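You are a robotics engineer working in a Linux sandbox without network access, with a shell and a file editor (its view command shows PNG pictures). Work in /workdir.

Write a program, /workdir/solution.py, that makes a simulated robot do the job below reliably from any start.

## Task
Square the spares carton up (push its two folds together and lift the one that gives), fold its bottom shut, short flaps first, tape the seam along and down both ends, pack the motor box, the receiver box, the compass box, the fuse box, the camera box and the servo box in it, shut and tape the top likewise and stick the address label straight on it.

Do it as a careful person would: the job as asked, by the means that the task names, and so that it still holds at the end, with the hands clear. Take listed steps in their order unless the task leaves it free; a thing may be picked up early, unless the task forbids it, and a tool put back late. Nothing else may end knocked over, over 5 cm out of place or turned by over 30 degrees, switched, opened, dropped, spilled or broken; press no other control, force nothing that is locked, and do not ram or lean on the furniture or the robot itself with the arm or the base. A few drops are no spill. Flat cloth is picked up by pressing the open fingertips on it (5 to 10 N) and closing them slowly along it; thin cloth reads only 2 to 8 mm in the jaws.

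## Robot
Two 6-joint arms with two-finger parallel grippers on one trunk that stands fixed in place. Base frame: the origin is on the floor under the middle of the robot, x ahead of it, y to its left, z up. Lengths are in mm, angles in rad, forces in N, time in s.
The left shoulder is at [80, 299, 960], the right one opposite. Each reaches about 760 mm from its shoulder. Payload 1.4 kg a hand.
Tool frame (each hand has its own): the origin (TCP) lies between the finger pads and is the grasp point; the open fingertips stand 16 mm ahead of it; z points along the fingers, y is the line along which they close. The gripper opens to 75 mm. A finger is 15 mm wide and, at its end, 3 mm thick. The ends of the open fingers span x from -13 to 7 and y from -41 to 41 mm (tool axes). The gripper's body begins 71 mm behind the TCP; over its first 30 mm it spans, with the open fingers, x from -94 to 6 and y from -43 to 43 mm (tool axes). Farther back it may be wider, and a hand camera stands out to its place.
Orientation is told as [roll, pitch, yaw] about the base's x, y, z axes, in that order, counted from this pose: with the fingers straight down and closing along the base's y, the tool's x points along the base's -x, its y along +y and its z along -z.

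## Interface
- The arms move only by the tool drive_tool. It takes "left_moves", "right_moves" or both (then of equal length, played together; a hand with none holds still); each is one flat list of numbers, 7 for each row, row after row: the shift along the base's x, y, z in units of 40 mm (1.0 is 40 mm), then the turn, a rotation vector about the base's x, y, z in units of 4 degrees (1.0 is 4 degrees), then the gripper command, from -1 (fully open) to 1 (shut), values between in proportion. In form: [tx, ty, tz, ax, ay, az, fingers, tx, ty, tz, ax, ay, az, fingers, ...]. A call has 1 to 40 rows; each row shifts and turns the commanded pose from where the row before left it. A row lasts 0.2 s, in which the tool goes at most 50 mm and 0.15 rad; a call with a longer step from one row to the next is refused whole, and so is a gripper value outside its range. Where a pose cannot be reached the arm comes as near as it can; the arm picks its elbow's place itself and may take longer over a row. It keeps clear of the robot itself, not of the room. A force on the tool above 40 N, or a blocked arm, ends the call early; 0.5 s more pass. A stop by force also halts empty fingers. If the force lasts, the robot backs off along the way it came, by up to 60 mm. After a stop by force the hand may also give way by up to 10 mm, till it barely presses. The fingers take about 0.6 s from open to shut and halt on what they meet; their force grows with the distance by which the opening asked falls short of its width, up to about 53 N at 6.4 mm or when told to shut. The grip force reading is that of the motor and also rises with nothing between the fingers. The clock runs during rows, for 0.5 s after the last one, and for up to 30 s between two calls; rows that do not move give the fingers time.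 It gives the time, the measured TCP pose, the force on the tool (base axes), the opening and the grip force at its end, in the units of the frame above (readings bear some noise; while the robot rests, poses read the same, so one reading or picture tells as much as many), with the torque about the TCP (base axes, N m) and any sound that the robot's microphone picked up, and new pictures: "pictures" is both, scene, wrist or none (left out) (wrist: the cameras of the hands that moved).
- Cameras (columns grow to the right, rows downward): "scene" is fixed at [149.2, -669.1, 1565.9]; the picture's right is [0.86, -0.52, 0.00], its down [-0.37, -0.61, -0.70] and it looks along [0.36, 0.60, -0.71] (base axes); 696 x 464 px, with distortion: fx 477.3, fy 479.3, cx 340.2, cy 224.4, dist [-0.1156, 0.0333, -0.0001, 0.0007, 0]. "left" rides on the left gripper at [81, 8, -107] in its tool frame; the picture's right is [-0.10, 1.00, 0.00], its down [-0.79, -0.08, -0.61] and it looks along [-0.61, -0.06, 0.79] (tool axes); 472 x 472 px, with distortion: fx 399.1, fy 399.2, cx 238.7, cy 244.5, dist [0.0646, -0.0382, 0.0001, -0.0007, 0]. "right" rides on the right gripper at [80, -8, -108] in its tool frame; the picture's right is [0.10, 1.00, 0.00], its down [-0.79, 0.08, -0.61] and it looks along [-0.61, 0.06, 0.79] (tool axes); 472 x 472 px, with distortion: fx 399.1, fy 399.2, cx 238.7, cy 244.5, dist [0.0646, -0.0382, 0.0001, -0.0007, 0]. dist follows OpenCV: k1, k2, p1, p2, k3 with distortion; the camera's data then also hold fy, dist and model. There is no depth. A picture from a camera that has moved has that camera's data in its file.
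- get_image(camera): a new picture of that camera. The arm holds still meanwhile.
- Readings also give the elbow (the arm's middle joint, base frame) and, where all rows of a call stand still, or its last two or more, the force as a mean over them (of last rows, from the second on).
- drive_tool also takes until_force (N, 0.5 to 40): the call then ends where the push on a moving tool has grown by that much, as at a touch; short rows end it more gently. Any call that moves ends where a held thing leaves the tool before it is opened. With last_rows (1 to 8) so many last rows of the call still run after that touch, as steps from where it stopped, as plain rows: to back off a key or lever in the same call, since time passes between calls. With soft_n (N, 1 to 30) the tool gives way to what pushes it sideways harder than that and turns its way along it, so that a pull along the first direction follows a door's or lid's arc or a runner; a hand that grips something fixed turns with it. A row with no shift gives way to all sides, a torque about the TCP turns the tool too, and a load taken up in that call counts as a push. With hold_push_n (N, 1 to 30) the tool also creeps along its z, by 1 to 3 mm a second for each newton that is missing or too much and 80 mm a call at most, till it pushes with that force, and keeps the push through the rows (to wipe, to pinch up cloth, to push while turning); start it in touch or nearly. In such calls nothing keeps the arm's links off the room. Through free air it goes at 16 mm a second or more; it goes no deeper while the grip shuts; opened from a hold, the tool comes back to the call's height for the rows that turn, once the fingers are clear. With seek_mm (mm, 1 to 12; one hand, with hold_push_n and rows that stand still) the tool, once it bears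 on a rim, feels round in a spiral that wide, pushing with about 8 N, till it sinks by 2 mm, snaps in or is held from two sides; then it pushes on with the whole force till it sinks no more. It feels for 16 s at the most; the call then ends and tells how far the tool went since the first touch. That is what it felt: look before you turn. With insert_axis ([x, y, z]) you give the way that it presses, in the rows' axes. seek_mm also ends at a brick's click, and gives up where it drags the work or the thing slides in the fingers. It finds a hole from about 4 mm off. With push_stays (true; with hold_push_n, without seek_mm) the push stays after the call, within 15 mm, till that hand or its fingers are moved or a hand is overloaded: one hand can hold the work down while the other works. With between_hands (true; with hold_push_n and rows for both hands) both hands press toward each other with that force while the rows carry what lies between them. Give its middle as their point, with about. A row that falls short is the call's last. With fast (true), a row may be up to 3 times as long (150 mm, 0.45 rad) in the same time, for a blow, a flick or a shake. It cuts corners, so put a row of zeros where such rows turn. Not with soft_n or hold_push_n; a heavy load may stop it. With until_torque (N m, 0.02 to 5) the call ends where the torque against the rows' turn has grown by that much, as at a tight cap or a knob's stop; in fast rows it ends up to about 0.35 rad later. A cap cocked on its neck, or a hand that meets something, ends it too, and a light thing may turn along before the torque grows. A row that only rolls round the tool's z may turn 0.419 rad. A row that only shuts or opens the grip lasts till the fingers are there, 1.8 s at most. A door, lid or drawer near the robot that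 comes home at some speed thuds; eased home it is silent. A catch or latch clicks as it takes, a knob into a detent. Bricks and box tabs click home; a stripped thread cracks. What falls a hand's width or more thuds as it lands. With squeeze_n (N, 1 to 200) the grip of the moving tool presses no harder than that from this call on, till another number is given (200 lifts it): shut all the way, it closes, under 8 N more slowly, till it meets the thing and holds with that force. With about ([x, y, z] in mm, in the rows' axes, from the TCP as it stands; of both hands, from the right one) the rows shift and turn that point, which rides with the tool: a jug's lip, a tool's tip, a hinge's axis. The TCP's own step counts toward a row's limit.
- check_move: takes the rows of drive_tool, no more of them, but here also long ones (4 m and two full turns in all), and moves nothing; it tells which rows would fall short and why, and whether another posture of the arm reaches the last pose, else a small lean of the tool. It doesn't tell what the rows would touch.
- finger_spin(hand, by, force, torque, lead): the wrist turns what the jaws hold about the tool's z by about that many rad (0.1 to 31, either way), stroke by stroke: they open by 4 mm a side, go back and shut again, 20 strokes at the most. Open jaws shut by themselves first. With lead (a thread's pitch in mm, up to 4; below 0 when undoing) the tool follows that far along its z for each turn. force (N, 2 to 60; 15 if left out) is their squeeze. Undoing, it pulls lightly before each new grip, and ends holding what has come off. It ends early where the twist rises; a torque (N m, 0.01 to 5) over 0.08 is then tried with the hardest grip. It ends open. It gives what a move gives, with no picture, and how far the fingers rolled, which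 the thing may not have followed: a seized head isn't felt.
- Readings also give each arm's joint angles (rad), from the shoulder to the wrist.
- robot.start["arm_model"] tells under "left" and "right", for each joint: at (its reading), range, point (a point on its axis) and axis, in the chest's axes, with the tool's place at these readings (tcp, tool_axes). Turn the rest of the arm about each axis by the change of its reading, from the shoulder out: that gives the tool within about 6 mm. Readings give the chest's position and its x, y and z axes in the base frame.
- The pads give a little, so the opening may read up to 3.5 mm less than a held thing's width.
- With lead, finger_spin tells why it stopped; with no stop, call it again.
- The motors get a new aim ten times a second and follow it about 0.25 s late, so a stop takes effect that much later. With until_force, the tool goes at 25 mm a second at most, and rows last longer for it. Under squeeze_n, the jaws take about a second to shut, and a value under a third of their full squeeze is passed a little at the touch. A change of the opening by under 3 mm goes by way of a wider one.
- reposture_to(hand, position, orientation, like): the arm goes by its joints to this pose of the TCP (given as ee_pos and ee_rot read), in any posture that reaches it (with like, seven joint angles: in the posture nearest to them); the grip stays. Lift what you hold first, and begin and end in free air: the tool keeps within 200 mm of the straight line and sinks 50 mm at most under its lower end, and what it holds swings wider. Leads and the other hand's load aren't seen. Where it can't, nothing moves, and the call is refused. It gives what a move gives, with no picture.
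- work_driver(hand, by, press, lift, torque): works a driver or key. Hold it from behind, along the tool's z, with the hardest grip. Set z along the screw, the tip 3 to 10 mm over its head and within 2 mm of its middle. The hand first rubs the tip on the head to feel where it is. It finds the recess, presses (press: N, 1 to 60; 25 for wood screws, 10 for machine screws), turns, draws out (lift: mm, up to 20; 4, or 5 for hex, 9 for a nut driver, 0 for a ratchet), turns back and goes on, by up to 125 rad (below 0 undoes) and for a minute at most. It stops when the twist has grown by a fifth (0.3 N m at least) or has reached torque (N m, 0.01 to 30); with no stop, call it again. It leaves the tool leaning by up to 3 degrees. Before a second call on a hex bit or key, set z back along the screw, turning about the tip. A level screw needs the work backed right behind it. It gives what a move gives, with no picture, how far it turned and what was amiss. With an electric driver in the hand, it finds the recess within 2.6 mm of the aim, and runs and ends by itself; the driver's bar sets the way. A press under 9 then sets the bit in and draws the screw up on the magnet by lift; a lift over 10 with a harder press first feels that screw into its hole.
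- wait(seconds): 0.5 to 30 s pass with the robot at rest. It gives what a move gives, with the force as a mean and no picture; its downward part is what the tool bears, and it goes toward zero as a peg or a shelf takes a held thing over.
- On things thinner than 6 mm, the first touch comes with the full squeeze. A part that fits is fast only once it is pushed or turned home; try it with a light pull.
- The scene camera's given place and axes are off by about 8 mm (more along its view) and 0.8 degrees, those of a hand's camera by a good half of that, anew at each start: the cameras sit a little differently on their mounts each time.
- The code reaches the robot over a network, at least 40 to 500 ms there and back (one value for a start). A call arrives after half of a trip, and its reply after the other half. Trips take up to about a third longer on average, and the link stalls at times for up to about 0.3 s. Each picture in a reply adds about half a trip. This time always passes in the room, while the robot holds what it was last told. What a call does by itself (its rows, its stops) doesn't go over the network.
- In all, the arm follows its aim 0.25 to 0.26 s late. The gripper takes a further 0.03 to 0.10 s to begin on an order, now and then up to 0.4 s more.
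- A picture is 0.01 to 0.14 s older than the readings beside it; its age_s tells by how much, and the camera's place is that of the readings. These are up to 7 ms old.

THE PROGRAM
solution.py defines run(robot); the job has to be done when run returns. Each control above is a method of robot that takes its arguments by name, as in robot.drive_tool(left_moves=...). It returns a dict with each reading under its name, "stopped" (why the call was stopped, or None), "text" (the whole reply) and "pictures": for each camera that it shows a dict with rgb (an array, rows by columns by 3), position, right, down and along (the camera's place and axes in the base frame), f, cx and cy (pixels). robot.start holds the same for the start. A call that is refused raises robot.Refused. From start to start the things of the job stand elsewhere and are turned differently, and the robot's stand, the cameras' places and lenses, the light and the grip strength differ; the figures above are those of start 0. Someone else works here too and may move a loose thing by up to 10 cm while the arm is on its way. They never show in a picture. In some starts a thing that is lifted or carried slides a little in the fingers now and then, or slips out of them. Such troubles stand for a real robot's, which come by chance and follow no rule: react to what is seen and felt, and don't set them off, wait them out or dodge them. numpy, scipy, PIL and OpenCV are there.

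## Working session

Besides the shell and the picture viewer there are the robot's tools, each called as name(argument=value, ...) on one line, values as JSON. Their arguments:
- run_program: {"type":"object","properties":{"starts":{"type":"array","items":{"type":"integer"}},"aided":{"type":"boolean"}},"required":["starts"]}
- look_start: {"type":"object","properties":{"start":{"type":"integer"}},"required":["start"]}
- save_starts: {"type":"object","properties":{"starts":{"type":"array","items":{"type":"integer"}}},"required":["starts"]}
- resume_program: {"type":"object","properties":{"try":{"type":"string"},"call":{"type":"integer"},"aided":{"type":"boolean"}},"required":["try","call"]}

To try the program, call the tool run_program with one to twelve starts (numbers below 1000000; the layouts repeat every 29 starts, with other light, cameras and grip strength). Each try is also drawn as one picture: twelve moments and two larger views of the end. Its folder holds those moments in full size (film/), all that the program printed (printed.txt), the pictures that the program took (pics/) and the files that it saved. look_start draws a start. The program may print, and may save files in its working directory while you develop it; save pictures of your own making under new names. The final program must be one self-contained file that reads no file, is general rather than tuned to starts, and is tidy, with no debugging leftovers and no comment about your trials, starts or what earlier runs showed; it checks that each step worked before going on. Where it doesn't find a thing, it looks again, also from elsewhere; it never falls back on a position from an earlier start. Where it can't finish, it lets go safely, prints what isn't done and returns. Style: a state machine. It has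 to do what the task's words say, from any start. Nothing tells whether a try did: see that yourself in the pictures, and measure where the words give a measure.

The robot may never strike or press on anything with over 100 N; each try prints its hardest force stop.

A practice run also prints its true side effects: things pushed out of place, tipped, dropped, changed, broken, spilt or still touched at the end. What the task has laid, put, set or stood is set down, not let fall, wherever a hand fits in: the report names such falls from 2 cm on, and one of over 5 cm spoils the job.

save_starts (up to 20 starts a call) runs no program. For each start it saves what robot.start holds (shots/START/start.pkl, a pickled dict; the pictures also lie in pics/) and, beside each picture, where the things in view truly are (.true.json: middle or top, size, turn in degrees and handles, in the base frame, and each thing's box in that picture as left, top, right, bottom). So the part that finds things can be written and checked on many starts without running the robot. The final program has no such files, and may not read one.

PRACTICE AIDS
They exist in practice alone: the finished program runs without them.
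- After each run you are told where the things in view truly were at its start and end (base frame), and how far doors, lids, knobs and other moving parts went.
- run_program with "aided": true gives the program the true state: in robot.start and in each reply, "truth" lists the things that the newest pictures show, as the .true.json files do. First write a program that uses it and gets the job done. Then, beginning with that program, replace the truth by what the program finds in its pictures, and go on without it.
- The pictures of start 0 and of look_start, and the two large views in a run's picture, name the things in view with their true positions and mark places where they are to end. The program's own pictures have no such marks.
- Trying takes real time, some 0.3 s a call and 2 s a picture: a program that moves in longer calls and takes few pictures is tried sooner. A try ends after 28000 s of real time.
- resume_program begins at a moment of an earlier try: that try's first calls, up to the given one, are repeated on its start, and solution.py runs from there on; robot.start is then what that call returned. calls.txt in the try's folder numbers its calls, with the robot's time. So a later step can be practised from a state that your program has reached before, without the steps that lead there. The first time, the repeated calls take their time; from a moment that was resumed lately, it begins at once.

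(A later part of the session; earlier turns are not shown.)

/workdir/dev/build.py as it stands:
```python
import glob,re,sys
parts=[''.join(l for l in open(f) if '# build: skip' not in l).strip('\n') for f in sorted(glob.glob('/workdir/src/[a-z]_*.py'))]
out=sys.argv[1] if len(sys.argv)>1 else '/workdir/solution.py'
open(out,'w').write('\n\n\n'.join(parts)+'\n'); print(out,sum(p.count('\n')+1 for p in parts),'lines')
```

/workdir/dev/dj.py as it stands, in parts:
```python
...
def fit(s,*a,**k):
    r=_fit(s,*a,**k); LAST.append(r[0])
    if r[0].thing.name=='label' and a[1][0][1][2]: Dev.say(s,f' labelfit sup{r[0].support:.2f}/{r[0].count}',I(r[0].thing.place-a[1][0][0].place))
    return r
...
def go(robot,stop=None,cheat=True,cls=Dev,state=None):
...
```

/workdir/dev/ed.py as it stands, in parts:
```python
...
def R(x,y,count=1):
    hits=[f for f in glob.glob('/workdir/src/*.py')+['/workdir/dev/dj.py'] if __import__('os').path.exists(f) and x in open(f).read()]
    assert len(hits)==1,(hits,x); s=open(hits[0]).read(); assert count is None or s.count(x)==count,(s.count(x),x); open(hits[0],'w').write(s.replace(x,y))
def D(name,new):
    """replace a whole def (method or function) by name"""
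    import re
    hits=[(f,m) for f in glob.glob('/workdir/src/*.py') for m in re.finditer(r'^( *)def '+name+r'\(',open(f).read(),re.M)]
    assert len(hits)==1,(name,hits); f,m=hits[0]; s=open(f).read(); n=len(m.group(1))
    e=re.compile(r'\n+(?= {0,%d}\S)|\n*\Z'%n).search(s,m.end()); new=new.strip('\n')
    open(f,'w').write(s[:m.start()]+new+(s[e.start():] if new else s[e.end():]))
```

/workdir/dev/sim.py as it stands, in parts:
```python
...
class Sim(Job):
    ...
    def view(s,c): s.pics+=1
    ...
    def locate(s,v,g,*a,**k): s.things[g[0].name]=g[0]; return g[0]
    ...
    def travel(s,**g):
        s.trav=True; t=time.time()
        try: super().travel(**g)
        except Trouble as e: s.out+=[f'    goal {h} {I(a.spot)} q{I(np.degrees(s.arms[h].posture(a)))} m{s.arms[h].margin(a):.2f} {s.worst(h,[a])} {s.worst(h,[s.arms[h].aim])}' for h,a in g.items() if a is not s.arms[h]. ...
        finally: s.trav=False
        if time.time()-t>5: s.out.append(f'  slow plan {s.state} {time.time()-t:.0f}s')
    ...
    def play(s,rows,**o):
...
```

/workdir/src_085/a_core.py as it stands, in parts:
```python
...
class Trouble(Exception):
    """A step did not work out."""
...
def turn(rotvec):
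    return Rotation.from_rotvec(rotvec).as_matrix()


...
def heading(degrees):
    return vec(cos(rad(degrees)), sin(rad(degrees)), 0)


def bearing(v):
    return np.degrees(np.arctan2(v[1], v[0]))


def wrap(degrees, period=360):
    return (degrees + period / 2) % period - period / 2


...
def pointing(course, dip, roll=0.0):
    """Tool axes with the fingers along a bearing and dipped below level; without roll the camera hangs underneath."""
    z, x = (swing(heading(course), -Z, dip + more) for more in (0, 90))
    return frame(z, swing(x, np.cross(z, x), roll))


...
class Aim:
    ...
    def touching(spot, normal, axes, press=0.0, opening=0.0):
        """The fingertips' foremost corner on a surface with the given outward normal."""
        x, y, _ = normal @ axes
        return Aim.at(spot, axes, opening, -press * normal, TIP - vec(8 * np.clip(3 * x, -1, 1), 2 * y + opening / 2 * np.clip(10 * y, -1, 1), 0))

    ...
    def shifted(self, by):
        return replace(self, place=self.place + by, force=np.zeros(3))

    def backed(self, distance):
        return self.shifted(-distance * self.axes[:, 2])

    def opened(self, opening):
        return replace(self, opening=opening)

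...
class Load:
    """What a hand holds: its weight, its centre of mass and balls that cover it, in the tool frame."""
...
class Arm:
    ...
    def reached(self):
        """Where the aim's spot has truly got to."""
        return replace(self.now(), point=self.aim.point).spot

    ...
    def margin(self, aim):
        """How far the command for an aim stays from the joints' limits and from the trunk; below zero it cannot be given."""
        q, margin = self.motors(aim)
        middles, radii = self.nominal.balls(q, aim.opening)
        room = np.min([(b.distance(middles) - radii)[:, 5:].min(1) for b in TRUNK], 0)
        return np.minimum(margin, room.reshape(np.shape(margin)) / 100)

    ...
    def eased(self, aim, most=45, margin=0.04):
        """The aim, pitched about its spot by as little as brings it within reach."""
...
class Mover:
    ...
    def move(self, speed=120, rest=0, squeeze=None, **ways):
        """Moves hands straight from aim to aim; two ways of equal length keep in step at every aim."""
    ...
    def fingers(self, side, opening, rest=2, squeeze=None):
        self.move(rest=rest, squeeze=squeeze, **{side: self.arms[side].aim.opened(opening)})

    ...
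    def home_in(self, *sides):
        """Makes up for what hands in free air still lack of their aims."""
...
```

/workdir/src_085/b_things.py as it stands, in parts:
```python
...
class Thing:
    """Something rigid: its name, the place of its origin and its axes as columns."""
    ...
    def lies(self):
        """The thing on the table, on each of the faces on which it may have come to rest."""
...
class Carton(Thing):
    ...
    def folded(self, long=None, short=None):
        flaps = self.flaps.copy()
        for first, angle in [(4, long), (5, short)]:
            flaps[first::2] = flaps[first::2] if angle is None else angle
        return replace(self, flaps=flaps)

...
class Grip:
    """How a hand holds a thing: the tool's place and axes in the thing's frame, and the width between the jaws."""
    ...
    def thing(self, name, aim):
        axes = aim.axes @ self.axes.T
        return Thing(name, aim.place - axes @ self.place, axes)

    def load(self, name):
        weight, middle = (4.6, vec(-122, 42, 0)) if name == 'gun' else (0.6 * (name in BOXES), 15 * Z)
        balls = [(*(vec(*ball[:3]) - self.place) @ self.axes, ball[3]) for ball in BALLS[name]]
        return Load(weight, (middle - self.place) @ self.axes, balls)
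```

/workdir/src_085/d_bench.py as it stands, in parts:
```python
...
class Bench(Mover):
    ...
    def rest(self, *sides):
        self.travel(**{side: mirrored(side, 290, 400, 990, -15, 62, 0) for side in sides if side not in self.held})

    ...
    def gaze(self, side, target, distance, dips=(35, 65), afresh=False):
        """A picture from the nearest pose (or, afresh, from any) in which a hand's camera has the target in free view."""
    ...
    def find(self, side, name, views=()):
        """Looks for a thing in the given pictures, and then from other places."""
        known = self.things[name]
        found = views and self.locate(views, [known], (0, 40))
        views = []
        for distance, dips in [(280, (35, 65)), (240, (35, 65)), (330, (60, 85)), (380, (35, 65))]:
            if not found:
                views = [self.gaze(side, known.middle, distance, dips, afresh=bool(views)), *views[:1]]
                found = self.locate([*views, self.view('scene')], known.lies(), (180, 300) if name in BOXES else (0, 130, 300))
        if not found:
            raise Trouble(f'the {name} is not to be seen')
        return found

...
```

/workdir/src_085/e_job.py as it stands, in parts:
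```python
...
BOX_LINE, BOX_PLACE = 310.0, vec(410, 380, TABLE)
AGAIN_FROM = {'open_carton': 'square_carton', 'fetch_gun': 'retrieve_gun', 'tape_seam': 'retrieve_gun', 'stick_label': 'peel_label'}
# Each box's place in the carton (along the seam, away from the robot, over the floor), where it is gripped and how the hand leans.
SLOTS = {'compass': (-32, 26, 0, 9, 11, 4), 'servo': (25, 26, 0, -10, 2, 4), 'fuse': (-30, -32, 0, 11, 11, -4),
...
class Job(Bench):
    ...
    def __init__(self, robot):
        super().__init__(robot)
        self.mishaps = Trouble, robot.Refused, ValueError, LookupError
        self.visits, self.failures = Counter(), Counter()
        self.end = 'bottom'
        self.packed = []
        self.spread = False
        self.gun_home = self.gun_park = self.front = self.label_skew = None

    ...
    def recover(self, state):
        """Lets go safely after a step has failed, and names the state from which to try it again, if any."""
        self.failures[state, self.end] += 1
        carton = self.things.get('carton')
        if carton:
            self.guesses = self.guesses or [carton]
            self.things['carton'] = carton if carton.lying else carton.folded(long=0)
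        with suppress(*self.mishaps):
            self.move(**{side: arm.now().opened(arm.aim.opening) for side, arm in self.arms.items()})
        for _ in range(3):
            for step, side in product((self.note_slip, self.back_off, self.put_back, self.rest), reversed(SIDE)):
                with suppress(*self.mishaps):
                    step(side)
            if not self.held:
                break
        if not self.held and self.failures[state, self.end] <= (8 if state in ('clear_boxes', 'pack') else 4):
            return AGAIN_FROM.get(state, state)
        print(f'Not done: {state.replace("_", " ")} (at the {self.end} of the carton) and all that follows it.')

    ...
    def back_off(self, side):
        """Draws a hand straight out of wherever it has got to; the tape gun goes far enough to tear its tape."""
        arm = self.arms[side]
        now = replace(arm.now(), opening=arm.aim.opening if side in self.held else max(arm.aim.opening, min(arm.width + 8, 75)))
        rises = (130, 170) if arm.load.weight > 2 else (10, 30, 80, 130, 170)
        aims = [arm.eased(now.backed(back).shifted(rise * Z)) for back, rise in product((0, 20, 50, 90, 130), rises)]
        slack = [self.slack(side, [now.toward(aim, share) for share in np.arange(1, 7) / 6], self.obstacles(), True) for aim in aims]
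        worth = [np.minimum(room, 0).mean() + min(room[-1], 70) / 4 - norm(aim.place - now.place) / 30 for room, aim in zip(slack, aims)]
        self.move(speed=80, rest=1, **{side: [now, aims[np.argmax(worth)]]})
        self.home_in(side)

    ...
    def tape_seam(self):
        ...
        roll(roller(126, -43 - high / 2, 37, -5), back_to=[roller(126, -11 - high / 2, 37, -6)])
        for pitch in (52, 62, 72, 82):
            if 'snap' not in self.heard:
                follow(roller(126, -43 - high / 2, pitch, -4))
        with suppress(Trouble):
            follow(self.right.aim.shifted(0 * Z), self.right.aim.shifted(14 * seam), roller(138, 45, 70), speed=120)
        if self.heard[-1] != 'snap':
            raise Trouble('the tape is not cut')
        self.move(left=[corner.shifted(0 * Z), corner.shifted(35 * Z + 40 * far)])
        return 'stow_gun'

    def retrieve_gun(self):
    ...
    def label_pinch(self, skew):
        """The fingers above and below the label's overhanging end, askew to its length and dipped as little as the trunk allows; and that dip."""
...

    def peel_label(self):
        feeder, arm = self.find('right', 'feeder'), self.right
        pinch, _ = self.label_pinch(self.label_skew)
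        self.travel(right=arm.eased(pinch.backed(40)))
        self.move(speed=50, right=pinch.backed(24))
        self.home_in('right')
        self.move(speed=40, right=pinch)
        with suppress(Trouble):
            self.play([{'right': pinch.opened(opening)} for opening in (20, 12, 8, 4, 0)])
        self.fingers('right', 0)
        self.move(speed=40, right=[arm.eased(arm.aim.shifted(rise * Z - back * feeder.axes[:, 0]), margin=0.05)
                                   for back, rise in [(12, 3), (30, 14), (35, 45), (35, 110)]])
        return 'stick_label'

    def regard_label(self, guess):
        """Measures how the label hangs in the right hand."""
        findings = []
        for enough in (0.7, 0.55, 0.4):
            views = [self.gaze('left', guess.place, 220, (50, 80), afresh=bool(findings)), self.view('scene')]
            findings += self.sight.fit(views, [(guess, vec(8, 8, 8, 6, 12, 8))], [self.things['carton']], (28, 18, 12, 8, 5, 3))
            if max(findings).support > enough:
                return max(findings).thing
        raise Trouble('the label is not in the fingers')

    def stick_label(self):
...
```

View /workdir/v/a.png

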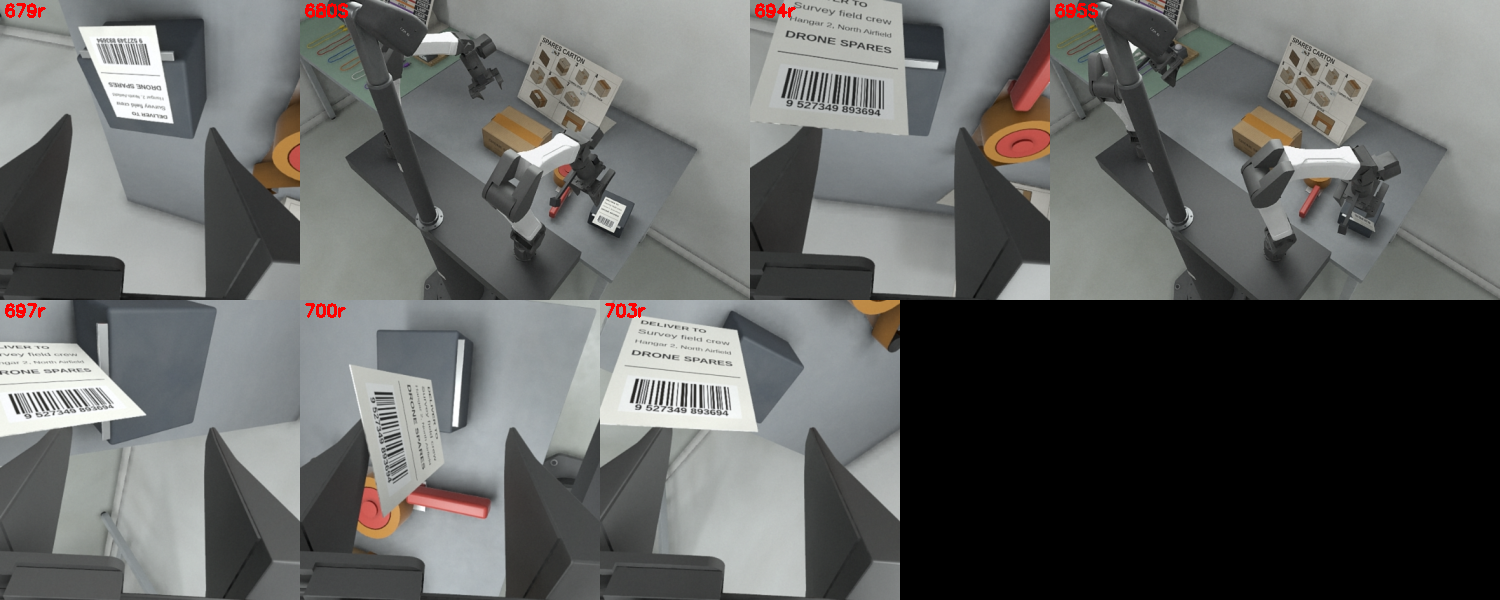

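```bash
cd /workdir; cat src/c_sight.py
```

```text
from b_things import *  # build: skip


# ---------------------------------------------------------------- seeing

MOUNTS = {'left': (vec(79.8, 8.1, -107.9), turn([-0.4971, -0.5479, 1.6013])),
          'right': (vec(79.8, -8.1, -107.9), turn([-0.5337, -0.4848, 1.4151]))}
SAG = np.r_[np.zeros(8), -1.6, 0, rad(-0.78)]
CHAIN_DOUBT = np.r_[rad([0.6, 0.4, 0.4, 2.7, 2, 2.5]), 8, 3, 1, rad([0.25, 0.35])]
MOUNT_DOUBT = vec(3, 3, 5.5, 0.006, 0.006, 0.006)
DOUBTS = {'scene': vec(10, 10, 15, 0.016, 0.016, 0.016), **dict.fromkeys(SIDE, np.r_[MOUNT_DOUBT, CHAIN_DOUBT])}
PLAY = {'scene': vec(1, 1, 2, 0.001, 0.001, 0.001), **dict.fromkeys(SIDE, vec(1, 1, 1, 0.004, 0.004, 0.004))}
HUES = {'red': (2, 15, 0.55), 'orange': (22, 13, 0.65), 'tape': (39, 24, 0.6), 'card': (34, 20, 0.33), 'yellow': (49, 15, 0.65),
        'green': (132, 46, 0.36), 'blue': (215, 24, 0.52), 'purple': (278, 38, 0.42)}
SEEN_TIP = vec(3.5, 2.8, 16.8)


def true_chain(side, errors):
    return Chain(side, SAG + errors[..., 6:])


def sample(image, pixels):
    return map_coordinates(image, [pixels[..., 1], pixels[..., 0]], order=1, mode='nearest')


class View:
    """One picture, freed of distortion and colour cast, with the camera's pose as the robot reads it."""

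    def __init__(self, camera, picture, arms, casts):
        self.camera = camera
        self.focal, self.centre = vec(picture['f'], picture.get('fy', picture['f'])), vec(picture['cx'], picture['cy'])
        lens = np.array([[self.focal[0], 0, self.centre[0]], [0, self.focal[1], self.centre[1]], [0, 0, 1]])
        self.size = picture['rgb'].shape[1::-1]
        maps = cv2.initUndistortRectifyMap(lens, vec(*picture.get('dist', [0] * 5)), None, lens, self.size, cv2.CV_32FC1)
        rgb = cv2.remap(np.float32(picture['rgb']), *maps, cv2.INTER_LINEAR, borderMode=cv2.BORDER_REPLICATE)
        rgb = cv2.GaussianBlur(rgb, (0, 0), 0.7) + 1
        grey = rgb[(rgb.min(-1) > 0.82 * rgb.max(-1)) & (abs(rgb.max(-1) - 160) < 85)]
        grey = grey if len(grey) > 3000 else np.full((1, 3), 150.0)
        casts.append(np.median(grey / grey.mean(1, keepdims=True), 0))
        self.rgb = np.float32(rgb / np.median(casts[:12], 0) / np.median(grey))
        self.hue, self.saturation, self.value = cv2.split(cv2.cvtColor(self.rgb, cv2.COLOR_RGB2HSV))
        self.given = vec(*picture['position']), turn(turn_of(np.column_stack([picture[k] for k in ('right', 'down', 'along')])))
        self.arms = {side: (arm.joints, arm.width) for side, arm in arms.items()}
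        self.play = PLAY[camera]
        if camera in SIDE:
            self.play = self.play * (1 + norm(arms[camera].aim.force) / 4 + arms[camera].load.weight / 2)
            axes = self.given[1] @ MOUNTS[camera][1].T
            self.joints = Chain(camera).posture(self.given[0] - axes @ MOUNTS[camera][0], axes)[0]
        self.place, self.axes = self.given
        self.open = np.ones(self.value.shape, np.float32)
        self.tints = {}

    def eye(self, errors):
        """The camera's true pose, given the errors of its mount and, for a hand's camera, of the joints."""
        place, axes = self.given
        if self.camera in SIDE:
            place, axes = true_chain(self.camera, errors).tool(self.joints)
            place, axes = place + axes @ MOUNTS[self.camera][0], axes @ MOUNTS[self.camera][1]
        return place + axes @ errors[:3], axes @ turn(errors[3:6])

    def settle(self, errors):
        """Takes the camera's true pose and marks where the robot's own arms are in the way."""
        self.place, self.axes = self.eye(errors[self.camera])
        self.open[:] = 0
        self.open[7:-7, 7:-7] = 1
        for side, (joints, width) in self.arms.items():
            if side == self.camera:
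                place, axes = true_chain(side, errors[side]).tool(self.joints)
                finger = np.array([(x, width / 2 + y, z) for z, xs, ys in [(18, (-12, 6), (-2, 5)), (-42, (-50, 8), (-2, 27)),
                                                                           (-71, (-94, 8), (-3, 28))] for x in xs for y in ys])
                for solid in (finger, finger * vec(1, -1, 1), block((-42, 0, -80), (104, 130, 26)).corners()):
                    cv2.fillConvexPoly(self.open, cv2.convexHull(np.int32(self.pixels(place + solid @ axes.T))), 0)
                continue
            middles, radii = true_chain(side, errors[side]).balls(joints, width)
            for pixel, depth, radius in zip(self.pixels(middles[0]), self.depths(middles[0]), radii):
                if depth > radius:
                    cv2.circle(self.open, np.int32(pixel), int((radius + 14) * self.focal[0] / depth), 0, -1)

    def depths(self, points):
        return (points - self.place) @ self.axes[:, 2]

    def pixels(self, points):
        local = (points - self.place) @ self.axes
        return local[..., :2] / np.maximum(local[..., 2:], 10) * self.focal + self.centre

    def tint(self, name):
        """How much each pixel has a colour, from 0 to 1."""
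        if name not in self.tints:
            if name in HUES:
                hue, width, full = HUES[name]
                share = np.clip(1.25 * self.saturation / full - 0.25, 0, 1) * np.clip((width - abs(wrap(self.hue - hue))) / 6, 0, 1)
            elif name in SHEET_PROBES:
                share = np.clip(0.5 + (0.82 - self.rgb[..., 2] / self.rgb[..., 0]) * (4 if name == 'ink' else -4), 0, 1)
            else:
                share = (0.85 - self.value) / 0.4 if name == 'dark' else (self.value - 0.6) / 0.9
                share = np.clip(share, 0, 1) * np.clip(((0.45 if name == 'dark' else 0.3) - self.saturation) / 0.2, 0, 1)
            self.tints[name] = np.uint8(255 * share)
        return self.tints[name] / np.float32(255)

    def evidence(self, name):
        """1 where a colour shows, a little under 0 where it does not and 0 where nothing can be seen."""
        return cv2.GaussianBlur(np.clip(2.4 * self.tint(name) - 0.8, -0.2, 1) * self.open, (0, 0), 1.5)

    def outline(self, blocks):
        """Points that should show on the outlines of the blocks: two corners and a share for each, its normal and its block."""
        corners = [b.corners() for b in blocks]
        firsts, stacked = np.cumsum([0] + [len(c) for c in corners]), np.concatenate(corners)
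        pixels, ahead = self.pixels(stacked), self.depths(stacked) > 10
        covered, rows = {}, [np.zeros((0, 4))]
        for index, b in enumerate(blocks):
            own = slice(firsts[index], firsts[index + 1])
            if b.tint and ahead[own].any():
                hull = firsts[index] + cv2.convexHull(np.float32(pixels[own]), returnPoints=False)[:, 0]
                cover = covered.setdefault(b.tint, np.zeros_like(self.open))
                cv2.fillConvexPoly(cover, np.int32(pixels[hull] * 8), 1, shift=3)
                following = np.roll(hull, -1)
                lengths = norm(pixels[following] - pixels[hull], axis=1) * (ahead[hull] & ahead[following])
                marks = np.r_[0, np.cumsum(np.minimum(lengths, 400))]
                edge, share = np.divmod(np.interp(np.arange(2, marks[-1], 7), marks, range(len(marks))), 1)
                edge = edge.astype(int)
                keep = (np.minimum(share, 1 - share) * lengths[edge] > 2) | bool(b.radii)
                rows.append(np.c_[hull[edge], following[edge], share, np.full(len(edge), index)][keep])
        rows = np.concatenate(rows)
        a, b, owner = rows[:, [0, 1, 3]].astype(int).T
        points = stacked[a] + rows[:, 2:3] * (stacked[b] - stacked[a])
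        normals = (pixels[b] - pixels[a])[:, ::-1] * (1, -1)
        normals /= norm(normals, axis=1, keepdims=True) + 1e-9
        spots = self.pixels(points)
        shows = (sample(self.open, spots + 3 * normals) > 0.9) & (sample(self.open, spots - 3 * normals) > 0.9)
        for index, other in enumerate(blocks):
            own, others = shows & (owner == index), shows & (owner != index)
            shows[others] = ~other.hides(self.place, points[others])
            for step in (2.5, 6) if own.any() else ():
                shows[own] &= sample(covered[other.tint], spots[own] + step * normals[own]) < 0.3
        return a[shows], b[shows], rows[shows, 2:3], points[shows], normals[shows], owner[shows]

    def edges(self, tint, spots, normals, reach):
        """How far along its normal from each spot the colour ends (nan where it does not)."""
        steps = np.arange(-reach - 3, reach + 4)
        line = spots[:, None] + steps[:, None] * normals[:, None]
        share = sample(self.tint(tint), line)
        drop = (share[:, :-6] + share[:, 1:-5] + share[:, 2:-4] - share[:, 4:-2] - share[:, 5:-1] - share[:, 6:]) / 3
        drop *= sample(self.open, line[:, 6:])
        best = (drop * (1 - 0.4 * abs(steps[3:-3]) / reach)).argmax(1)
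        fine = steps[best + 3, None] + np.arange(-2, 2.1, 0.5)
        colours = np.stack([sample(self.rgb[..., k], spots[:, None] + fine[..., None] * normals[:, None]) for k in range(3)], -1)
        slope = (np.diff(colours, axis=1) ** 2).sum(-1) + 1e-9
        return np.where(drop[np.arange(len(best)), best] > 0.3, (slope * (fine[:, 1:] - 0.25)).sum(1) / slope.sum(1), np.nan)


@dataclass
class Finding:
    """A thing as the pictures show it, the number of outline points that should show and the share of them that does."""
    thing: Thing
    count: int
    support: float
    doubt: np.ndarray

    def __lt__(self, other):
        return self.support < other.support


class Sight:
    """Fits the things' shapes to pictures, and with them the errors of the cameras' mounts and of the joints."""

    def __init__(self):
        self.errors = {camera: np.zeros(len(doubt)) for camera, doubt in DOUBTS.items()}
        self.tips = {}
        self.random = np.random.default_rng(0)

    def find_tips(self, side, views):
        """The open fingertips are the highest points of what stays dark in all pictures of a hand."""
        light = np.uint8(230 * np.mean([np.minimum(view.value + view.saturation, 1.1) for view in views], 0))
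        tips = []
        for left in (85, 295):
            _, dark = cv2.threshold(light[155:275, left:left + 100], 0, 1, cv2.THRESH_BINARY_INV | cv2.THRESH_OTSU)
            _, labels, sizes, _ = cv2.connectedComponentsWithStats(cv2.morphologyEx(dark, cv2.MORPH_OPEN, None))
            rows, columns = np.nonzero(labels == 1 + sizes[1:, cv2.CC_STAT_AREA].argmax())
            tips.append((left + columns[rows < rows.min() + 4].mean(), 155 + rows.min()))
        self.tips[side] = (tips - views[0].centre) / views[0].focal
        self.errors[side][:3] = least_squares(lambda shift: self.tip_misses(side, np.r_[shift, 0, 0, 0]), np.zeros(3)).x

    def tip_misses(self, side, errors):
        place, axes = MOUNTS[side]
        local = (((SEEN_TIP + 37.5 * Y) * [(1, -1, 1), (1, 1, 1)] - place) @ axes - errors[:3]) @ turn(errors[3:6])
        return 400 * (local[:, :2] / local[:, 2:] - self.tips[side]).ravel()

    def probes(self, thing):
        """Points within the coloured parts of a thing, by colour."""
        if thing.name == 'sheet':
            return {tint: thing.place + points @ thing.axes.T for tint, points in SHEET_PROBES.items()}
        points = {}
        for b in thing.blocks:
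            if b.tint:
                corners = b.corners()[::7 if b.radii else 1]
                points.setdefault(b.tint, []).extend([*(b.middle + share * (corners - b.middle) for share in (0.92, 0.55))])
        return {tint: self.random.permutation(np.concatenate(found))[:90] for tint, found in points.items()}

    def best_of(self, score, tried, jitter, rounds=7):
        """Improves on the best of the tried guesses by ever smaller random changes."""
        for k in range(rounds):
            best = tried[np.argsort(-score(tried))[:60 // (k + 1)]]
            tried = np.r_[best, best[self.random.integers(len(best), size=500)] + self.random.normal(size=(500, len(jitter))) * jitter * 0.65 ** k]
        return tried[score(tried).argmax()]

    def seek(self, thing, views, span, degrees, shun=()):
        """The thing, slid by up to span (x, y) and turned by up to so many degrees to where its colours show best."""
        probes = {tint: points - thing.middle for tint, points in self.probes(thing).items()}
        maps = {(view, tint): view.evidence(tint) for view in views for tint in probes}
        limits = vec(*span, degrees)

        def showing(tint, points):
            """Each further view of a point counts for less, lest a large thing be drawn to where the views overlap."""
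            return np.arcsinh(sum(cv2.remap(maps[view, tint], np.float32(view.pixels(points)), None, cv2.INTER_LINEAR) for view in views))

        def score(guesses):
            places = thing.middle + guesses * (1, 1, 0)
            total = sum(showing(tint, places[:, None] + p @ about(2, rad(guesses[:, 2])).swapaxes(1, 2)).mean(1) for tint, p in probes.items())
            return total - 99 * sum(b.distance(places) < 25 for b in shun) - 99 * (abs(guesses) > 1.3 * limits).any(1)

        count = int(np.clip(np.prod(span) / 20, 600, 6000))
        best = self.best_of(score, self.random.uniform(-1, 1, (count, 3)) * limits, np.minimum(limits / 3, (20, 20, 25)))
        return thing.slid(thing.middle + best, best[2])

    def showing(self, thing, view):
        """How well a thing's colours show at its place in a picture, up to 1."""
        return np.mean([sample(view.evidence(tint), view.pixels(points)).mean() for tint, points in self.probes(thing).items()])

    def align(self, side, views, things):
        """A first guess at an arm's joint errors: those with which known things fall on their colours in its pictures."""
        maps = [(view, view.evidence(tint), points) for thing in things for tint, points in self.probes(thing).items() for view in views]
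        mount = MOUNTS[side][0] + MOUNTS[side][1] @ self.errors[side][:3]

        def score(guesses):
            total = -0.03 * ((guesses / CHAIN_DOUBT) ** 2).sum(1)
            poses = {view: Chain(side, SAG + guesses).tool(view.joints) for view in views}
            for view, seen, points in maps:
                places, axes = poses[view]
                local = (points - (places + axes @ mount)[:, None]) @ (axes @ MOUNTS[side][1])
                pixels = local[..., :2] / np.maximum(local[..., 2:], 10) * view.focal + view.centre
                total += cv2.remap(seen, np.float32(pixels), None, cv2.INTER_LINEAR).sum(1) / 30
            return total

        self.errors[side][6:] = self.best_of(score, self.random.normal(size=(2000, 11)) * CHAIN_DOUBT, CHAIN_DOUBT / 2)

    def fit(self, views, wanted, others=(), reaches=(12, 8, 5, 3, 3), calibrate=False):
        """Fits outlines to edges. `wanted` pairs each thing with the doubt in each of its ways to vary."""
        sizes = [len(doubt) for _, doubt in wanted] + [6] * len(views) + [len(d) for d in DOUBTS.values()]
        slots = dict(zip([*range(len(wanted)), *views, *DOUBTS], np.split(np.arange(sum(sizes)), np.cumsum(sizes))))
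        state = np.zeros(sum(sizes))
        for camera, doubt in DOUBTS.items():
            state[slots[camera]] = self.errors[camera] / doubt

        def varied(k, step=0.0):
            return wanted[k][0].varied((state[slots[k]] + step) * wanted[k][1])

        def corners(thing):
            return np.concatenate([b.corners() for b in thing.blocks])

        for reach in reaches:
            things = [varied(k) for k in range(len(wanted))]
            blocks = [b for thing in things for b in thing.blocks]
            owners = np.repeat(range(len(things)), [len(thing.blocks) for thing in things])
            slopes = [np.array([(corners(varied(k, step)) - base) / 0.01 if doubt else 0 * base
                                for step, doubt in zip(0.01 * np.eye(sizes[k]), wanted[k][1])])
                      for k, base in enumerate(map(corners, things))]
            firsts = np.cumsum([0] + [slope.shape[1] for slope in slopes])
            rows, misses, whose = [], [], []
            for view in views:
                errors = self.errors[view.camera].copy()
                errors[:6] += state[slots[view]] * view.play
                view.settle({**self.errors, view.camera: errors})
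                outline = view.outline(blocks + [replace(b, tint='') for thing in others for b in thing.blocks])
                a, b, share, points, normals, owner = outline
                spots, miss = view.pixels(points), np.zeros(len(points))
                for index in set(owner):
                    miss[owner == index] = view.edges(blocks[index].tint, spots[owner == index], normals[owner == index], reach)
                pull = np.c_[normals * view.focal, -(normals * (spots - view.centre)).sum(1)] @ view.axes.T / view.depths(points)[:, None]
                row = np.zeros((len(points), len(state)))
                for k, slope in enumerate(slopes):
                    own = owners[owner] == k
                    moved = slope[:, a[own] - firsts[k]] * (1 - share[own]) + slope[:, b[own] - firsts[k]] * share[own]
                    row[np.ix_(own, slots[k])] = (moved * pull[own]).sum(-1).T
                slope = np.zeros((len(points), len(errors)))
                for k, step in enumerate(1e-4 * np.eye(len(errors) if calibrate else 6, len(errors))):
                    place, axes = view.eye(errors + step)
                    slope[:, k] = -(pull * (place - view.place + np.cross(turn_of(axes @ view.axes.T), points - view.place))).sum(1) / 1e-4
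                row[:, slots[view]] = slope[:, :6] * view.play
                row[:, slots[view.camera]] = slope * DOUBTS[view.camera] * calibrate
                rows.append(row), misses.append(miss), whose.append(owners[owner])
            for side in SIDE if calibrate else ():
                miss, row = self.tip_misses(side, self.errors[side]), np.zeros((4, len(state)))
                row[:, slots[side]] = np.array([self.tip_misses(side, self.errors[side] + step) - miss for step in np.diag(DOUBTS[side])]).T
                rows.append(row), misses.append(-miss), whose.append(np.full(4, -1))
            rows, misses, whose = map(np.concatenate, (rows, misses, whose))
            row, miss, edge, step = rows[~np.isnan(misses)], misses[~np.isnan(misses)], whose[~np.isnan(misses)] >= 0, 0 * state
            for scale in np.geomspace(reach, max(reach / 5, 0.8), 5):
                weights = np.where(edge, 1 / (1 + ((miss - row @ step) / scale) ** 2) / max(scale, 2) ** 2, 1)
                normal = row.T @ (row * weights[:, None]) + np.eye(len(state))
                step = np.linalg.solve(normal, row.T @ (weights * miss) - state)
            state += step
            for camera in DOUBTS if calibrate else ():
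                self.errors[camera] = state[slots[camera]] * DOUBTS[camera]
        good, doubts = abs(misses - rows @ step) < 2, np.sqrt(np.diag(np.linalg.inv(normal)))
        return [Finding(varied(k), (whose == k).sum(), good[whose == k].sum() / max((whose == k).sum(), 1), doubts[slots[k]] * doubt)
                for k, (_, doubt) in enumerate(wanted)]


def slit_contrast(carton, views):
    """How dark the slits between the flaps are where they should show on the flat carton."""
    points = np.array([[carton.at(-30 + across, end * along, 6) for across in range(-4, 5)] for end in (1, -1) for along in range(62, 122, 6)])
    contrasts = [0.0]
    for view in views:
        value = sample(view.value, view.pixels(points))
        contrasts.extend((1 - value.min(1) / value.max(1))[sample(view.open, view.pixels(points)).min(1) > 0.9])
    return np.median(contrasts)
```

```bash
cd /workdir; cat dev/ed.py; python3 - <<'E'
import sys; sys.path.insert(0,'dev')
from ed import *
R("""            tried.append((self.margin(pitched), pitched))
            if tried[-1][0] >= margin:
                break
        return max(tried, key=lambda pair: pair[0])[1]""",
"""            tried.append((self.margin(pitched), abs(degrees), pitched))
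            if tried[-1][0] >= margin:
                break
        return max(tried, key=lambda option: option[0] - option[1] / 1000)[2]""")
R("""for side in sides if side not in self.held})""","""for side in sides if not len(self.arms[side].load.balls)})""")
R("'stick_label': 'peel_label'}","'peel_label': 'stick_label'}")
E
grep -n "class Grip" -A45 src/b_things.py; grep -n "feeder\|label" src/b_things.py; python3 dev/vl.py 085_start221 657
```

```text
import glob
def R(x,y,count=1):
    hits=[f for f in glob.glob('/workdir/src/*.py')+['/workdir/dev/dj.py'] if __import__('os').path.exists(f) and x in open(f).read()]
    assert len(hits)==1,(hits,x); s=open(hits[0]).read(); assert count is None or s.count(x)==count,(s.count(x),x); open(hits[0],'w').write(s.replace(x,y))
def D(name,new):
    """replace a whole def (method or function) by name"""
    import re
    hits=[(f,m) for f in glob.glob('/workdir/src/*.py') for m in re.finditer(r'^( *)def '+name+r'\(',open(f).read(),re.M)]
    assert len(hits)==1,(name,hits); f,m=hits[0]; s=open(f).read(); n=len(m.group(1))
    e=re.compile(r'\n+(?= {0,%d}\S)|\n*\Z'%n).search(s,m.end()); new=new.strip('\n')
    open(f,'w').write(s[:m.start()]+new+(s[e.start():] if new else s[e.end():]))
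147:class Grip:
148-    """How a hand holds a thing: the tool's place and axes in the thing's frame, and the width between the jaws."""
149-    place: np.ndarray
150-    axes: np.ndarray
151-    width: float
152-
153-    @staticmethod
154-    def of(thing, aim, width):
155-        return Grip((aim.place - thing.place) @ thing.axes, thing.axes.T @ aim.axes, width)
156-
157-    def on(self, thing, opening=0.0, force=(0, 0, 0)):
158-        """The hand's aim for a pose of the thing; its spot is the thing's origin."""
159-        return Aim.at(thing.place, thing.axes @ self.axes, opening, force, -self.place @ self.axes)
160-
161-    def squared(self):
162-        """The grip once the jaws have turned the thing square to them."""
163-        spin = turn(-Z * rad(wrap(bearing(self.axes[:, 1]), 90)))
164-        return replace(self, place=spin @ self.place, axes=spin @ self.axes)
165-
166-    def thing(self, name, aim):
167-        axes = aim.axes @ self.axes.T
168-        return Thing(name, aim.place - axes @ self.place, axes)
169-
170-    def load(self, name):
171-        weight, middle = (4.6, vec(-122, 42, 0)) if name == 'gun' else (0.6 * (name in BOXES), 15 * Z)
172-        balls = [(*(vec(*ball[:3]) - self.place) @ self.axes, ball[3]) for ball in BALLS[name]]
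173-        return Load(weight, (middle - self.place) @ self.axes, balls)
16:SHAPES['label'] = [block((0, 0, 0), (114, 76, 0.2), 'white')]
17:SHAPES['feeder'] = [block((30, 0, -38), (110, 118, 74), 'dark'), *SHAPES['label']]
27:BALLS['label'] = [(x, y, 0, 22) for x in (-10, 38) for y in (-20, 20)]
feeder[457 -549 815] y-9 feeder[457 -547 815] y-9 [('[457 -549 815]', np.float64(0.67)), ('[457 -549 815]', np.float64(0.67)), ('[457 -549 815]', np.float64(0.67)), ('[457 -549 815]', np.float64(0.67)), ('[457 -549 815]', np.float64(0.67)), ('[457 -549 815]', np.float64(0.68)), ('[457 -549 815]', np.float64(0.67)), ('[457 -549 815]', np.float64(0.67)), ('[457 -549 815]', np.float64(0.67)), ('[457 -549 815]', np.float64(0.67))]
```

View /workdir/v/a.png

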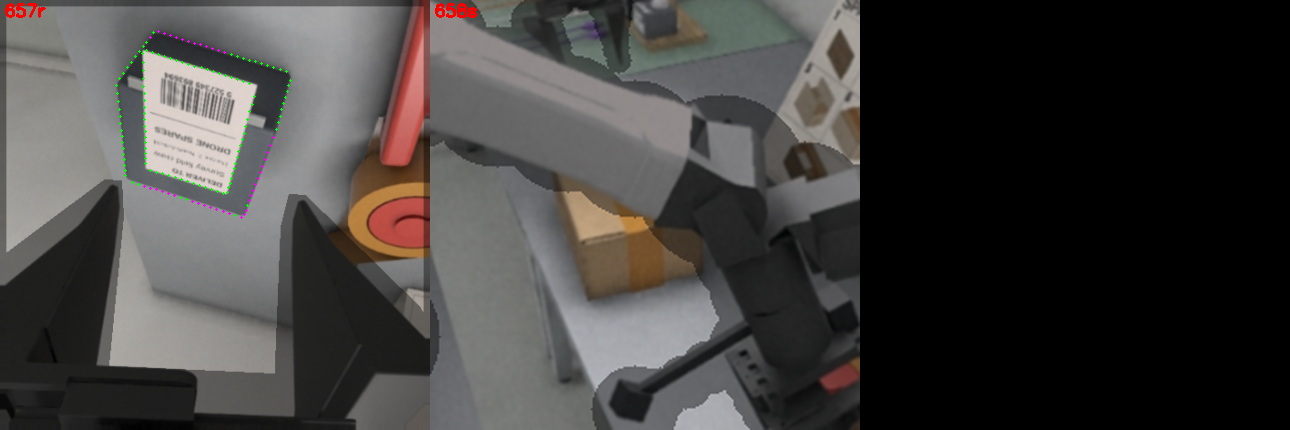

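```bash
cd /workdir; for r in runs/079_* runs/085_* runs/075_*; do echo -n "${r#runs/}: "; grep -h " see" $r/log.txt | grep -o "\(feeder\|carton\|gun\)\[.*sup[0-9.]*" | sed 's/\[.*sup/ /' | awk '{if(!($1 in m)||$2<m[$1])m[$1]=$2} END{for(k in m)printf "%s %s  ",k,m[k]; print ""}'; done; grep " see" runs/085_start221/log.txt | grep carton | grep -o "sup.*" | tr '\n' ' '
```

```text
079_start202: feeder 0.81  gun 0.88  carton 0.83  
079_start203: feeder 0.76  gun 0.78  carton 0.77  
079_start204: feeder 0.82  gun 0.89  carton 0.84  
079_start205: feeder 0.87  gun 0.70  carton 0.74  
079_start206: feeder 0.80  gun 0.80  carton 0.80  
079_start207: feeder 0.88  gun 0.92  carton 0.89  
079_start208: feeder 0.86  gun 0.92  carton 0.89  
079_start209: feeder 0.89  gun 0.87  carton 0.83  
079_start210: feeder 0.85  gun 0.89  carton 0.16  
079_start211: feeder 0.85  gun 0.87  carton 0.85  
085_start212: feeder 0.85  gun 0.71  carton 0.85  
085_start213: feeder 0.90  gun 0.00  carton 0.82  
085_start214: feeder 0.77  gun 0.52  carton 0.87  
085_start215: feeder 0.90  gun 0.81  carton 0.88  
085_start216: feeder 0.77  gun 0.83  carton 0.49  
085_start217: feeder 0.90  gun 0.85  carton 0.82  
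085_start218: feeder 0.83  gun 0.90  carton 0.84  
085_start219: feeder 0.81  gun 0.75  carton 0.85  
085_start220: feeder 0.87  gun 0.90  carton 0.76  
085_start221: feeder 0.62  gun 0.90  carton 0.61  
075_start174: feeder 0.85  gun 0.87  carton 0.85  
075_start175: feeder 0.85  gun 0.88  carton 0.84  
075_start176: feeder 0.74  gun 0.77  carton 0.85  
075_start177: feeder 0.87  gun 0.00  carton 0.81  
075_start178: feeder 0.86  gun 0.85  carton 0.88  
075_start180: feeder 0.88  gun 0.92  carton 0.85  
075_start181: feeder 0.86  gun 0.91  carton 0.80  
075_start190: gun 0.14  carton 0.77  
075_start198: gun 0.92  carton 0.25  
075_start201: feeder 0.68  gun 0.59  carton 0.83  
sup1.00/239 sup1.00/215 sup0.99/162 sup0.93/220 sup0.91/174 sup0.97/255 sup0.99/240 sup0.93/198 sup0.99/158 sup0.89/267 sup0.90/204 sup0.90/223 sup0.94/262 sup0.86/244 sup0.97/222 sup0.92/233 sup0.97/216 sup0.93/237 sup0.93/248 sup0.88/253 sup0.93/257 sup0.91/233 sup0.90/147 sup0.89/262 sup0.97/262 sup0.66/335 sup0.61/636 sup0.68/581 sup0.69/318 sup0.69/637 sup0.70/613 
```

```bash
cd /workdir; python3 - <<'E'
import sys; sys.path.insert(0,'dev')
from ed import *
R("'tape_seam': 'retrieve_gun', 'peel_label': 'stick_label'}","'tape_seam': 'retrieve_gun',\n              'rub_label': 'offer_label', 'check_label': 'offer_label'}")
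R("        self.spread = False\n        self.gun_home","        self.spread = self.sealed = False\n        self.gun_home")
R("carton if carton.lying else carton.folded(long=0)","carton if carton.lying or self.sealed else carton.folded(long=0)")
R("""        self.move(left=[corner.shifted(0 * Z), corner.shifted(35 * Z + 40 * far)])
        return 'stow_gun'""","""        self.move(left=[corner.shifted(0 * Z), corner.shifted(35 * Z + 40 * far)])
        self.sealed = self.end == 'top'
        return 'stow_gun'""")
R("""                found = self.locate([*views, self.view('scene')], known.lies(), (180, 300) if name in BOXES else (0, 130, 300))""",
"""                spans = (180, 300) if name in BOXES else (0, 130, 300)
                found = self.locate([*views, self.view('scene')], known.lies(), spans, 0.58 if name == 'feeder' and views[1:] else 0.7)""")
D('peel_label','''
    def peel_label(self):
        """Pinches the label and draws it off its backing; once it is pinched, its glue keeps it on the lower finger."""
        arm = self.right
        if len(arm.load.balls):
            return 'offer_label'
        feeder = self.find('right', 'feeder')
        pinch, _ = self.label_pinch(self.label_skew)
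        self.travel(right=arm.eased(pinch.backed(40)))
        self.move(speed=50, right=pinch.backed(24))
        self.home_in('right')
        self.move(speed=40, right=pinch)
        arm.load = Grip.of(feeder, pinch, 0).load('label')
        with suppress(Trouble):
            self.play([{'right': pinch.opened(opening)} for opening in (20, 12, 8, 4, 0)])
        self.fingers('right', 0)
        self.move(speed=40, right=[arm.eased(arm.aim.shifted(rise * Z - back * feeder.axes[:, 0]), margin=0.05)
                                   for back, rise in [(12, 3), (30, 14), (35, 45), (35, 110)]])
        return 'offer_label'
''')
D('regard_label','''
    def regard_label(self, guess):
        """Measures how the label hangs in the right hand; None if it is not there."""
        findings = []
        for enough in (0.7, 0.55, 0.4):
            views = [self.gaze('left', guess.place, 220, (50, 80), afresh=bool(findings)), self.view('scene')]
            findings += self.sight.fit(views, [(guess, vec(8, 8, 8, 6, 12, 8))], [self.things['carton']], (28, 18, 12, 8, 5, 3))
            if max(findings).support > enough:
                return max(findings).thing
''')
D('stick_label','''
    def offer_label(self):
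        """Holds the label just over its place; if it is not in the fingers, it is looked for on the carton and on the feeder."""
        carton, arm, skew = self.things['carton'], self.right, self.label_skew
        top, seam, far = carton.lid()
        goal = self.things['label'] = Thing('label', top + 2 * Z - 30 * far - 16 * seam, np.column_stack([seam, -far, Z]))
        flat = Aim.at(goal.at(-47, -skew / 6, 0), pointing(carton.seam + skew, 0, 90), point=vec(-3, 0, 8))
        grip = Grip.of(goal, flat, 0)
        aim = Aim.at(flat.spot + 9 * Z, pointing(carton.seam + skew, 12, 90), point=flat.point)
        arm.load = grip.load('label')
        self.travel(right=aim.shifted(60 * Z))
        self.home_in('right')
        label = self.regard_label(grip.thing('label', arm.now()))
        if not label:
            arm.load = Load()
            self.rest('right')
            return 'rub_label' if self.locate([self.gaze('left', goal.place, 280), self.view('scene')], [goal], (0, 40)) else 'peel_label'
        spin = turn(Z * rad(wrap(bearing(goal.axes[:, 1]) - bearing(label.axes[:, 1]))))
        reach = spin @ (label.place - arm.reached())
        aim = Aim.at(goal.place + 9 * Z - norm(reach) * heading(bearing(reach)), spin @ aim.axes, point=aim.point)
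        self.move(speed=35, right=[aim.shifted(45 * Z), aim])
        arm.load = Load()
        return 'rub_label'

    def rub_label(self):
        """Pins the label with the left hand, draws the right one's finger out from under it and rubs it down."""
        def rub(along, across, press=4.0):
            return Aim.touching(self.things['label'].at(along, across, 0), Z, pointing(-65, 55, -20), press)

        self.travel(left=rub(15, 0).shifted(35 * Z))
        self.move(speed=50, rest=1, left=[rub(15, 0, 0), rub(15, 0)])
        if self.right.width < 10:
            self.fingers('right', 10)
            self.move(speed=35, right=[self.right.aim.backed(15), self.right.eased(self.right.aim.backed(50))])
            self.rest('right')
        self.move(speed=60, left=[rub(*spot) for spot in [(48, 0), (48, 29), (15, 15), (0, 29), (-48, 29), (-15, 10), (-48, 0), (-15, -10),
                                                          (-48, -29), (0, -29), (15, -15), (48, -29), (48, -29, 0)]])
        self.move(left=self.left.aim.shifted(40 * Z))
        return 'check_label'
''')
R("""        rises = (130, 170) if arm.load.weight > 2 else (10, 30, 80, 130, 170)""",
"""        rises = (130, 170) if side == 'right' and len(arm.load.balls) else (10, 30, 80, 130, 170)""")
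R("the tape gun goes far enough to tear its tape.","a laden right hand goes far enough to tear the tape or free the label.")
E
grep -n "stick_label" -r src/*.py dev/*.py; python3 dev/build.py; timeout 400 python3 dev/sim.py 27 2>&1 | tail -5; grep -l "left the tool" runs/*/log.txt | xargs grep -B6 "TROUBLE.*left the tool" | grep "== " | sed 's/.*== //; s/ #.*//' | sort | uniq -c; ls -d runs/*_start{196,167,138,109,80,51,22} 2>/dev/null
```

```text
dev/sim.py:40:                w=s.worst(h,[r[h] for r in rows],*([] if s.state in('pack','tape_seam','stick_label','peel_label') else ['carton']),*(['gun',*BOXES] if rows[0][h].opening==0 and len(rows) in (2,4) else []))
/workdir/solution.py 2065 lines
27: t=933 cpu=41 pics=181 clear=1 pack=9 skew=0
  rub_label:784 left gap (-5, 'tip', 17)/35
  rub_label:784 arms (6, 'finger', 'tip', 24)/35
    goal right [435 40 794] q[47 -5 125 19 -5 62] m0.86 (87, 'tip', 0) (10, 'finger', 0)
  !! check_label: no free way for the right arm
      4 clear_boxes
      2 fetch_gun
      1 fold_long_flaps
      4 pack
      2 return_gun
      1 tape_seam
runs/031_start22
runs/051_start22
runs/059_start109
```

```bash
cd /workdir; python3 - <<'E'
import sys; sys.path.insert(0,'dev')
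from ed import *
R("if self.right.width < 10:","if not self.right.aim.opening:")
E
sed -i "s/'stick_label'/'offer_label','rub_label'/" dev/sim.py; timeout 400 python3 dev/sim.py 27 2>&1 | tail -5
grep "== peel_label" runs/085_start22*/log.txt
cat > solution.py <<'E'
import sys; sys.path.insert(0,'/workdir/dev')
from dj import *
class T(Dev):
    limit=4
    def play(s,rows,**o):
        s.sealed=True
        if s.state=='peel_label' and len(s.right.load.balls) and len(rows)>12 and not s.__dict__.get('once'):
            s.once=1; super().play(rows[:7],**o); raise Trouble('injected')
        if s.state=='rub_label' and len(rows)>30 and not s.quiet and not s.__dict__.get('twice'):
            s.twice=1; super().play(rows[:5],**o); raise Trouble('injected')
        super().play(rows,**o)
def run(robot): go(robot,cheat=False,cls=T)
E
```

```text
27: t=952 cpu=33 pics=185 clear=1 pack=9 skew=0
runs/085_start220/log.txt:== peel_label #580 t=1118
runs/085_start221/log.txt:== peel_label #655 t=1180
runs/085_start221/log.txt:== peel_label #680 t=1213
```

resume_program(try="085_start220", call=580, aided=true)

```text
start 220: the program ran to its end; ended at 1260 s after 78 calls; force stops 0; side effects: none; picture: runs/089_start220/film.png
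truly, at the start (base frame, mm): spares carton middle [398.0, 206.0, 742.0], turned -67.0 degrees; motor box middle [344.0, 455.0, 759.0], turned 1.0 degrees; spares carton inside top [357.0, 188.0, 823.0], turned -67.0 degrees; receiver box middle [267.0, 528.0, 752.0], turned 140.0 degrees; compass box middle [512.0, 532.0, 754.0], turned -45.0 degrees; fuse box middle [422.0, 396.0, 753.0], turned 7.0 degrees; camera box middle [569.0, 263.0, 758.0], turned -133.0 degrees; servo box middle [595.0, 365.0, 754.0], turned -16.0 degrees; address label middle [387.0, -388.0, 815.0], turned -86.0 degrees; spares carton back bottom flap middle [376.0, 23.0, 751.0], turned to 0.0 degrees (shut 90.0, open 0.0); spares carton front bottom flap middle [314.0, 170.0, 742.0], turned to 0.0 degrees (shut 90.0, open 0.0); spares carton left bottom flap middle [306.0, 200.0, 748.0], turned to 0.0 degrees (shut 90.0, open 0.0); spares carton back wall middle [460.0, 58.0, 751.0], turned to 178.0 degrees (shut 90.0, open 0.0); spares carton left wall middle [386.0, 233.0, 748.0], turned to 2.0 degrees (shut 90.0, open 0.0); red tape gun middle [402.0, -221.0, 769.0], turned 10.0 degrees; spares carton back top flap middle [544.0, 94.0, 751.0], turned to 0.0 degrees (shut 90.0, open 0.0)
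truly, at the end (base frame, mm): spares carton middle [516.0, 20.0, 792.0], turned -114.0 degrees; address label middle [405.0, 48.0, 846.0], turned -27.0 degrees; label feeder middle [413.0, -386.0, 777.0], turned -86.0 degrees; red tape gun middle [399.0, -222.0, 769.0], turned 9.0 degrees; spares carton left top flap middle [470.0, 115.0, 836.0], turned to 94.4 degrees (shut 90.0, open 0.0); spares carton left wall middle [486.0, 153.0, 792.0], turned to 87.8 degrees (shut 90.0, open 0.0); spares carton back top flap middle [401.0, 65.0, 843.0], turned to 90.2 degrees (shut 90.0, open 0.0); spares carton back wall middle [364.0, 82.0, 792.0], turned to 92.2 degrees (shut 90.0, open 0.0); spares carton right wall middle [395.0, -51.0, 792.0], turned to 87.8 degrees (shut 90.0, open 0.0); spares carton right top flap middle [410.0, -14.0, 835.0], turned to 95.5 degrees (shut 90.0, open 0.0); spares carton front top flap middle [479.0, 37.0, 843.0], turned to 90.3 degrees (shut 90.0, open 0.0)
truly, parts that move: spares carton back bottom flap turns from 90 (shut) to 0 (open) degrees: 0 at the start, -0.8 to 90.4 on the way, 90 at the end; spares carton front bottom flap turns from 90 (shut) to 0 (open) degrees: 0 at the start, 0 to 90.5 on the way, 90 at the end; spares carton left bottom flap turns from 90 (shut) to 0 (open) degrees: 0 at the start, 0 to 172 on the way, 89.7 at the end; spares carton back wall turns from 90 (shut) to 0 (open) degrees: 178 at the start, 45 to 178 on the way, 92.2 at the end; spares carton left wall turns from 90 (shut) to 0 (open) degrees: 2 at the start, 2 to 135 on the way, 87.8 at the end; spares carton back top flap turns from 90 (shut) to 0 (open) degrees: 0 at the start, -0.2 to 90.5 on the way, 90.2 at the end; spares carton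 left top flap turns from 90 (shut) to 0 (open) degrees: 0 at the start, -113.5 to 172 on the way, 94.4 at the end; spares carton front top flap turns from 90 (shut) to 0 (open) degrees: 0 at the start, -1.5 to 90.4 on the way, 90.3 at the end
peel_label: injected
rub_label: injected
```

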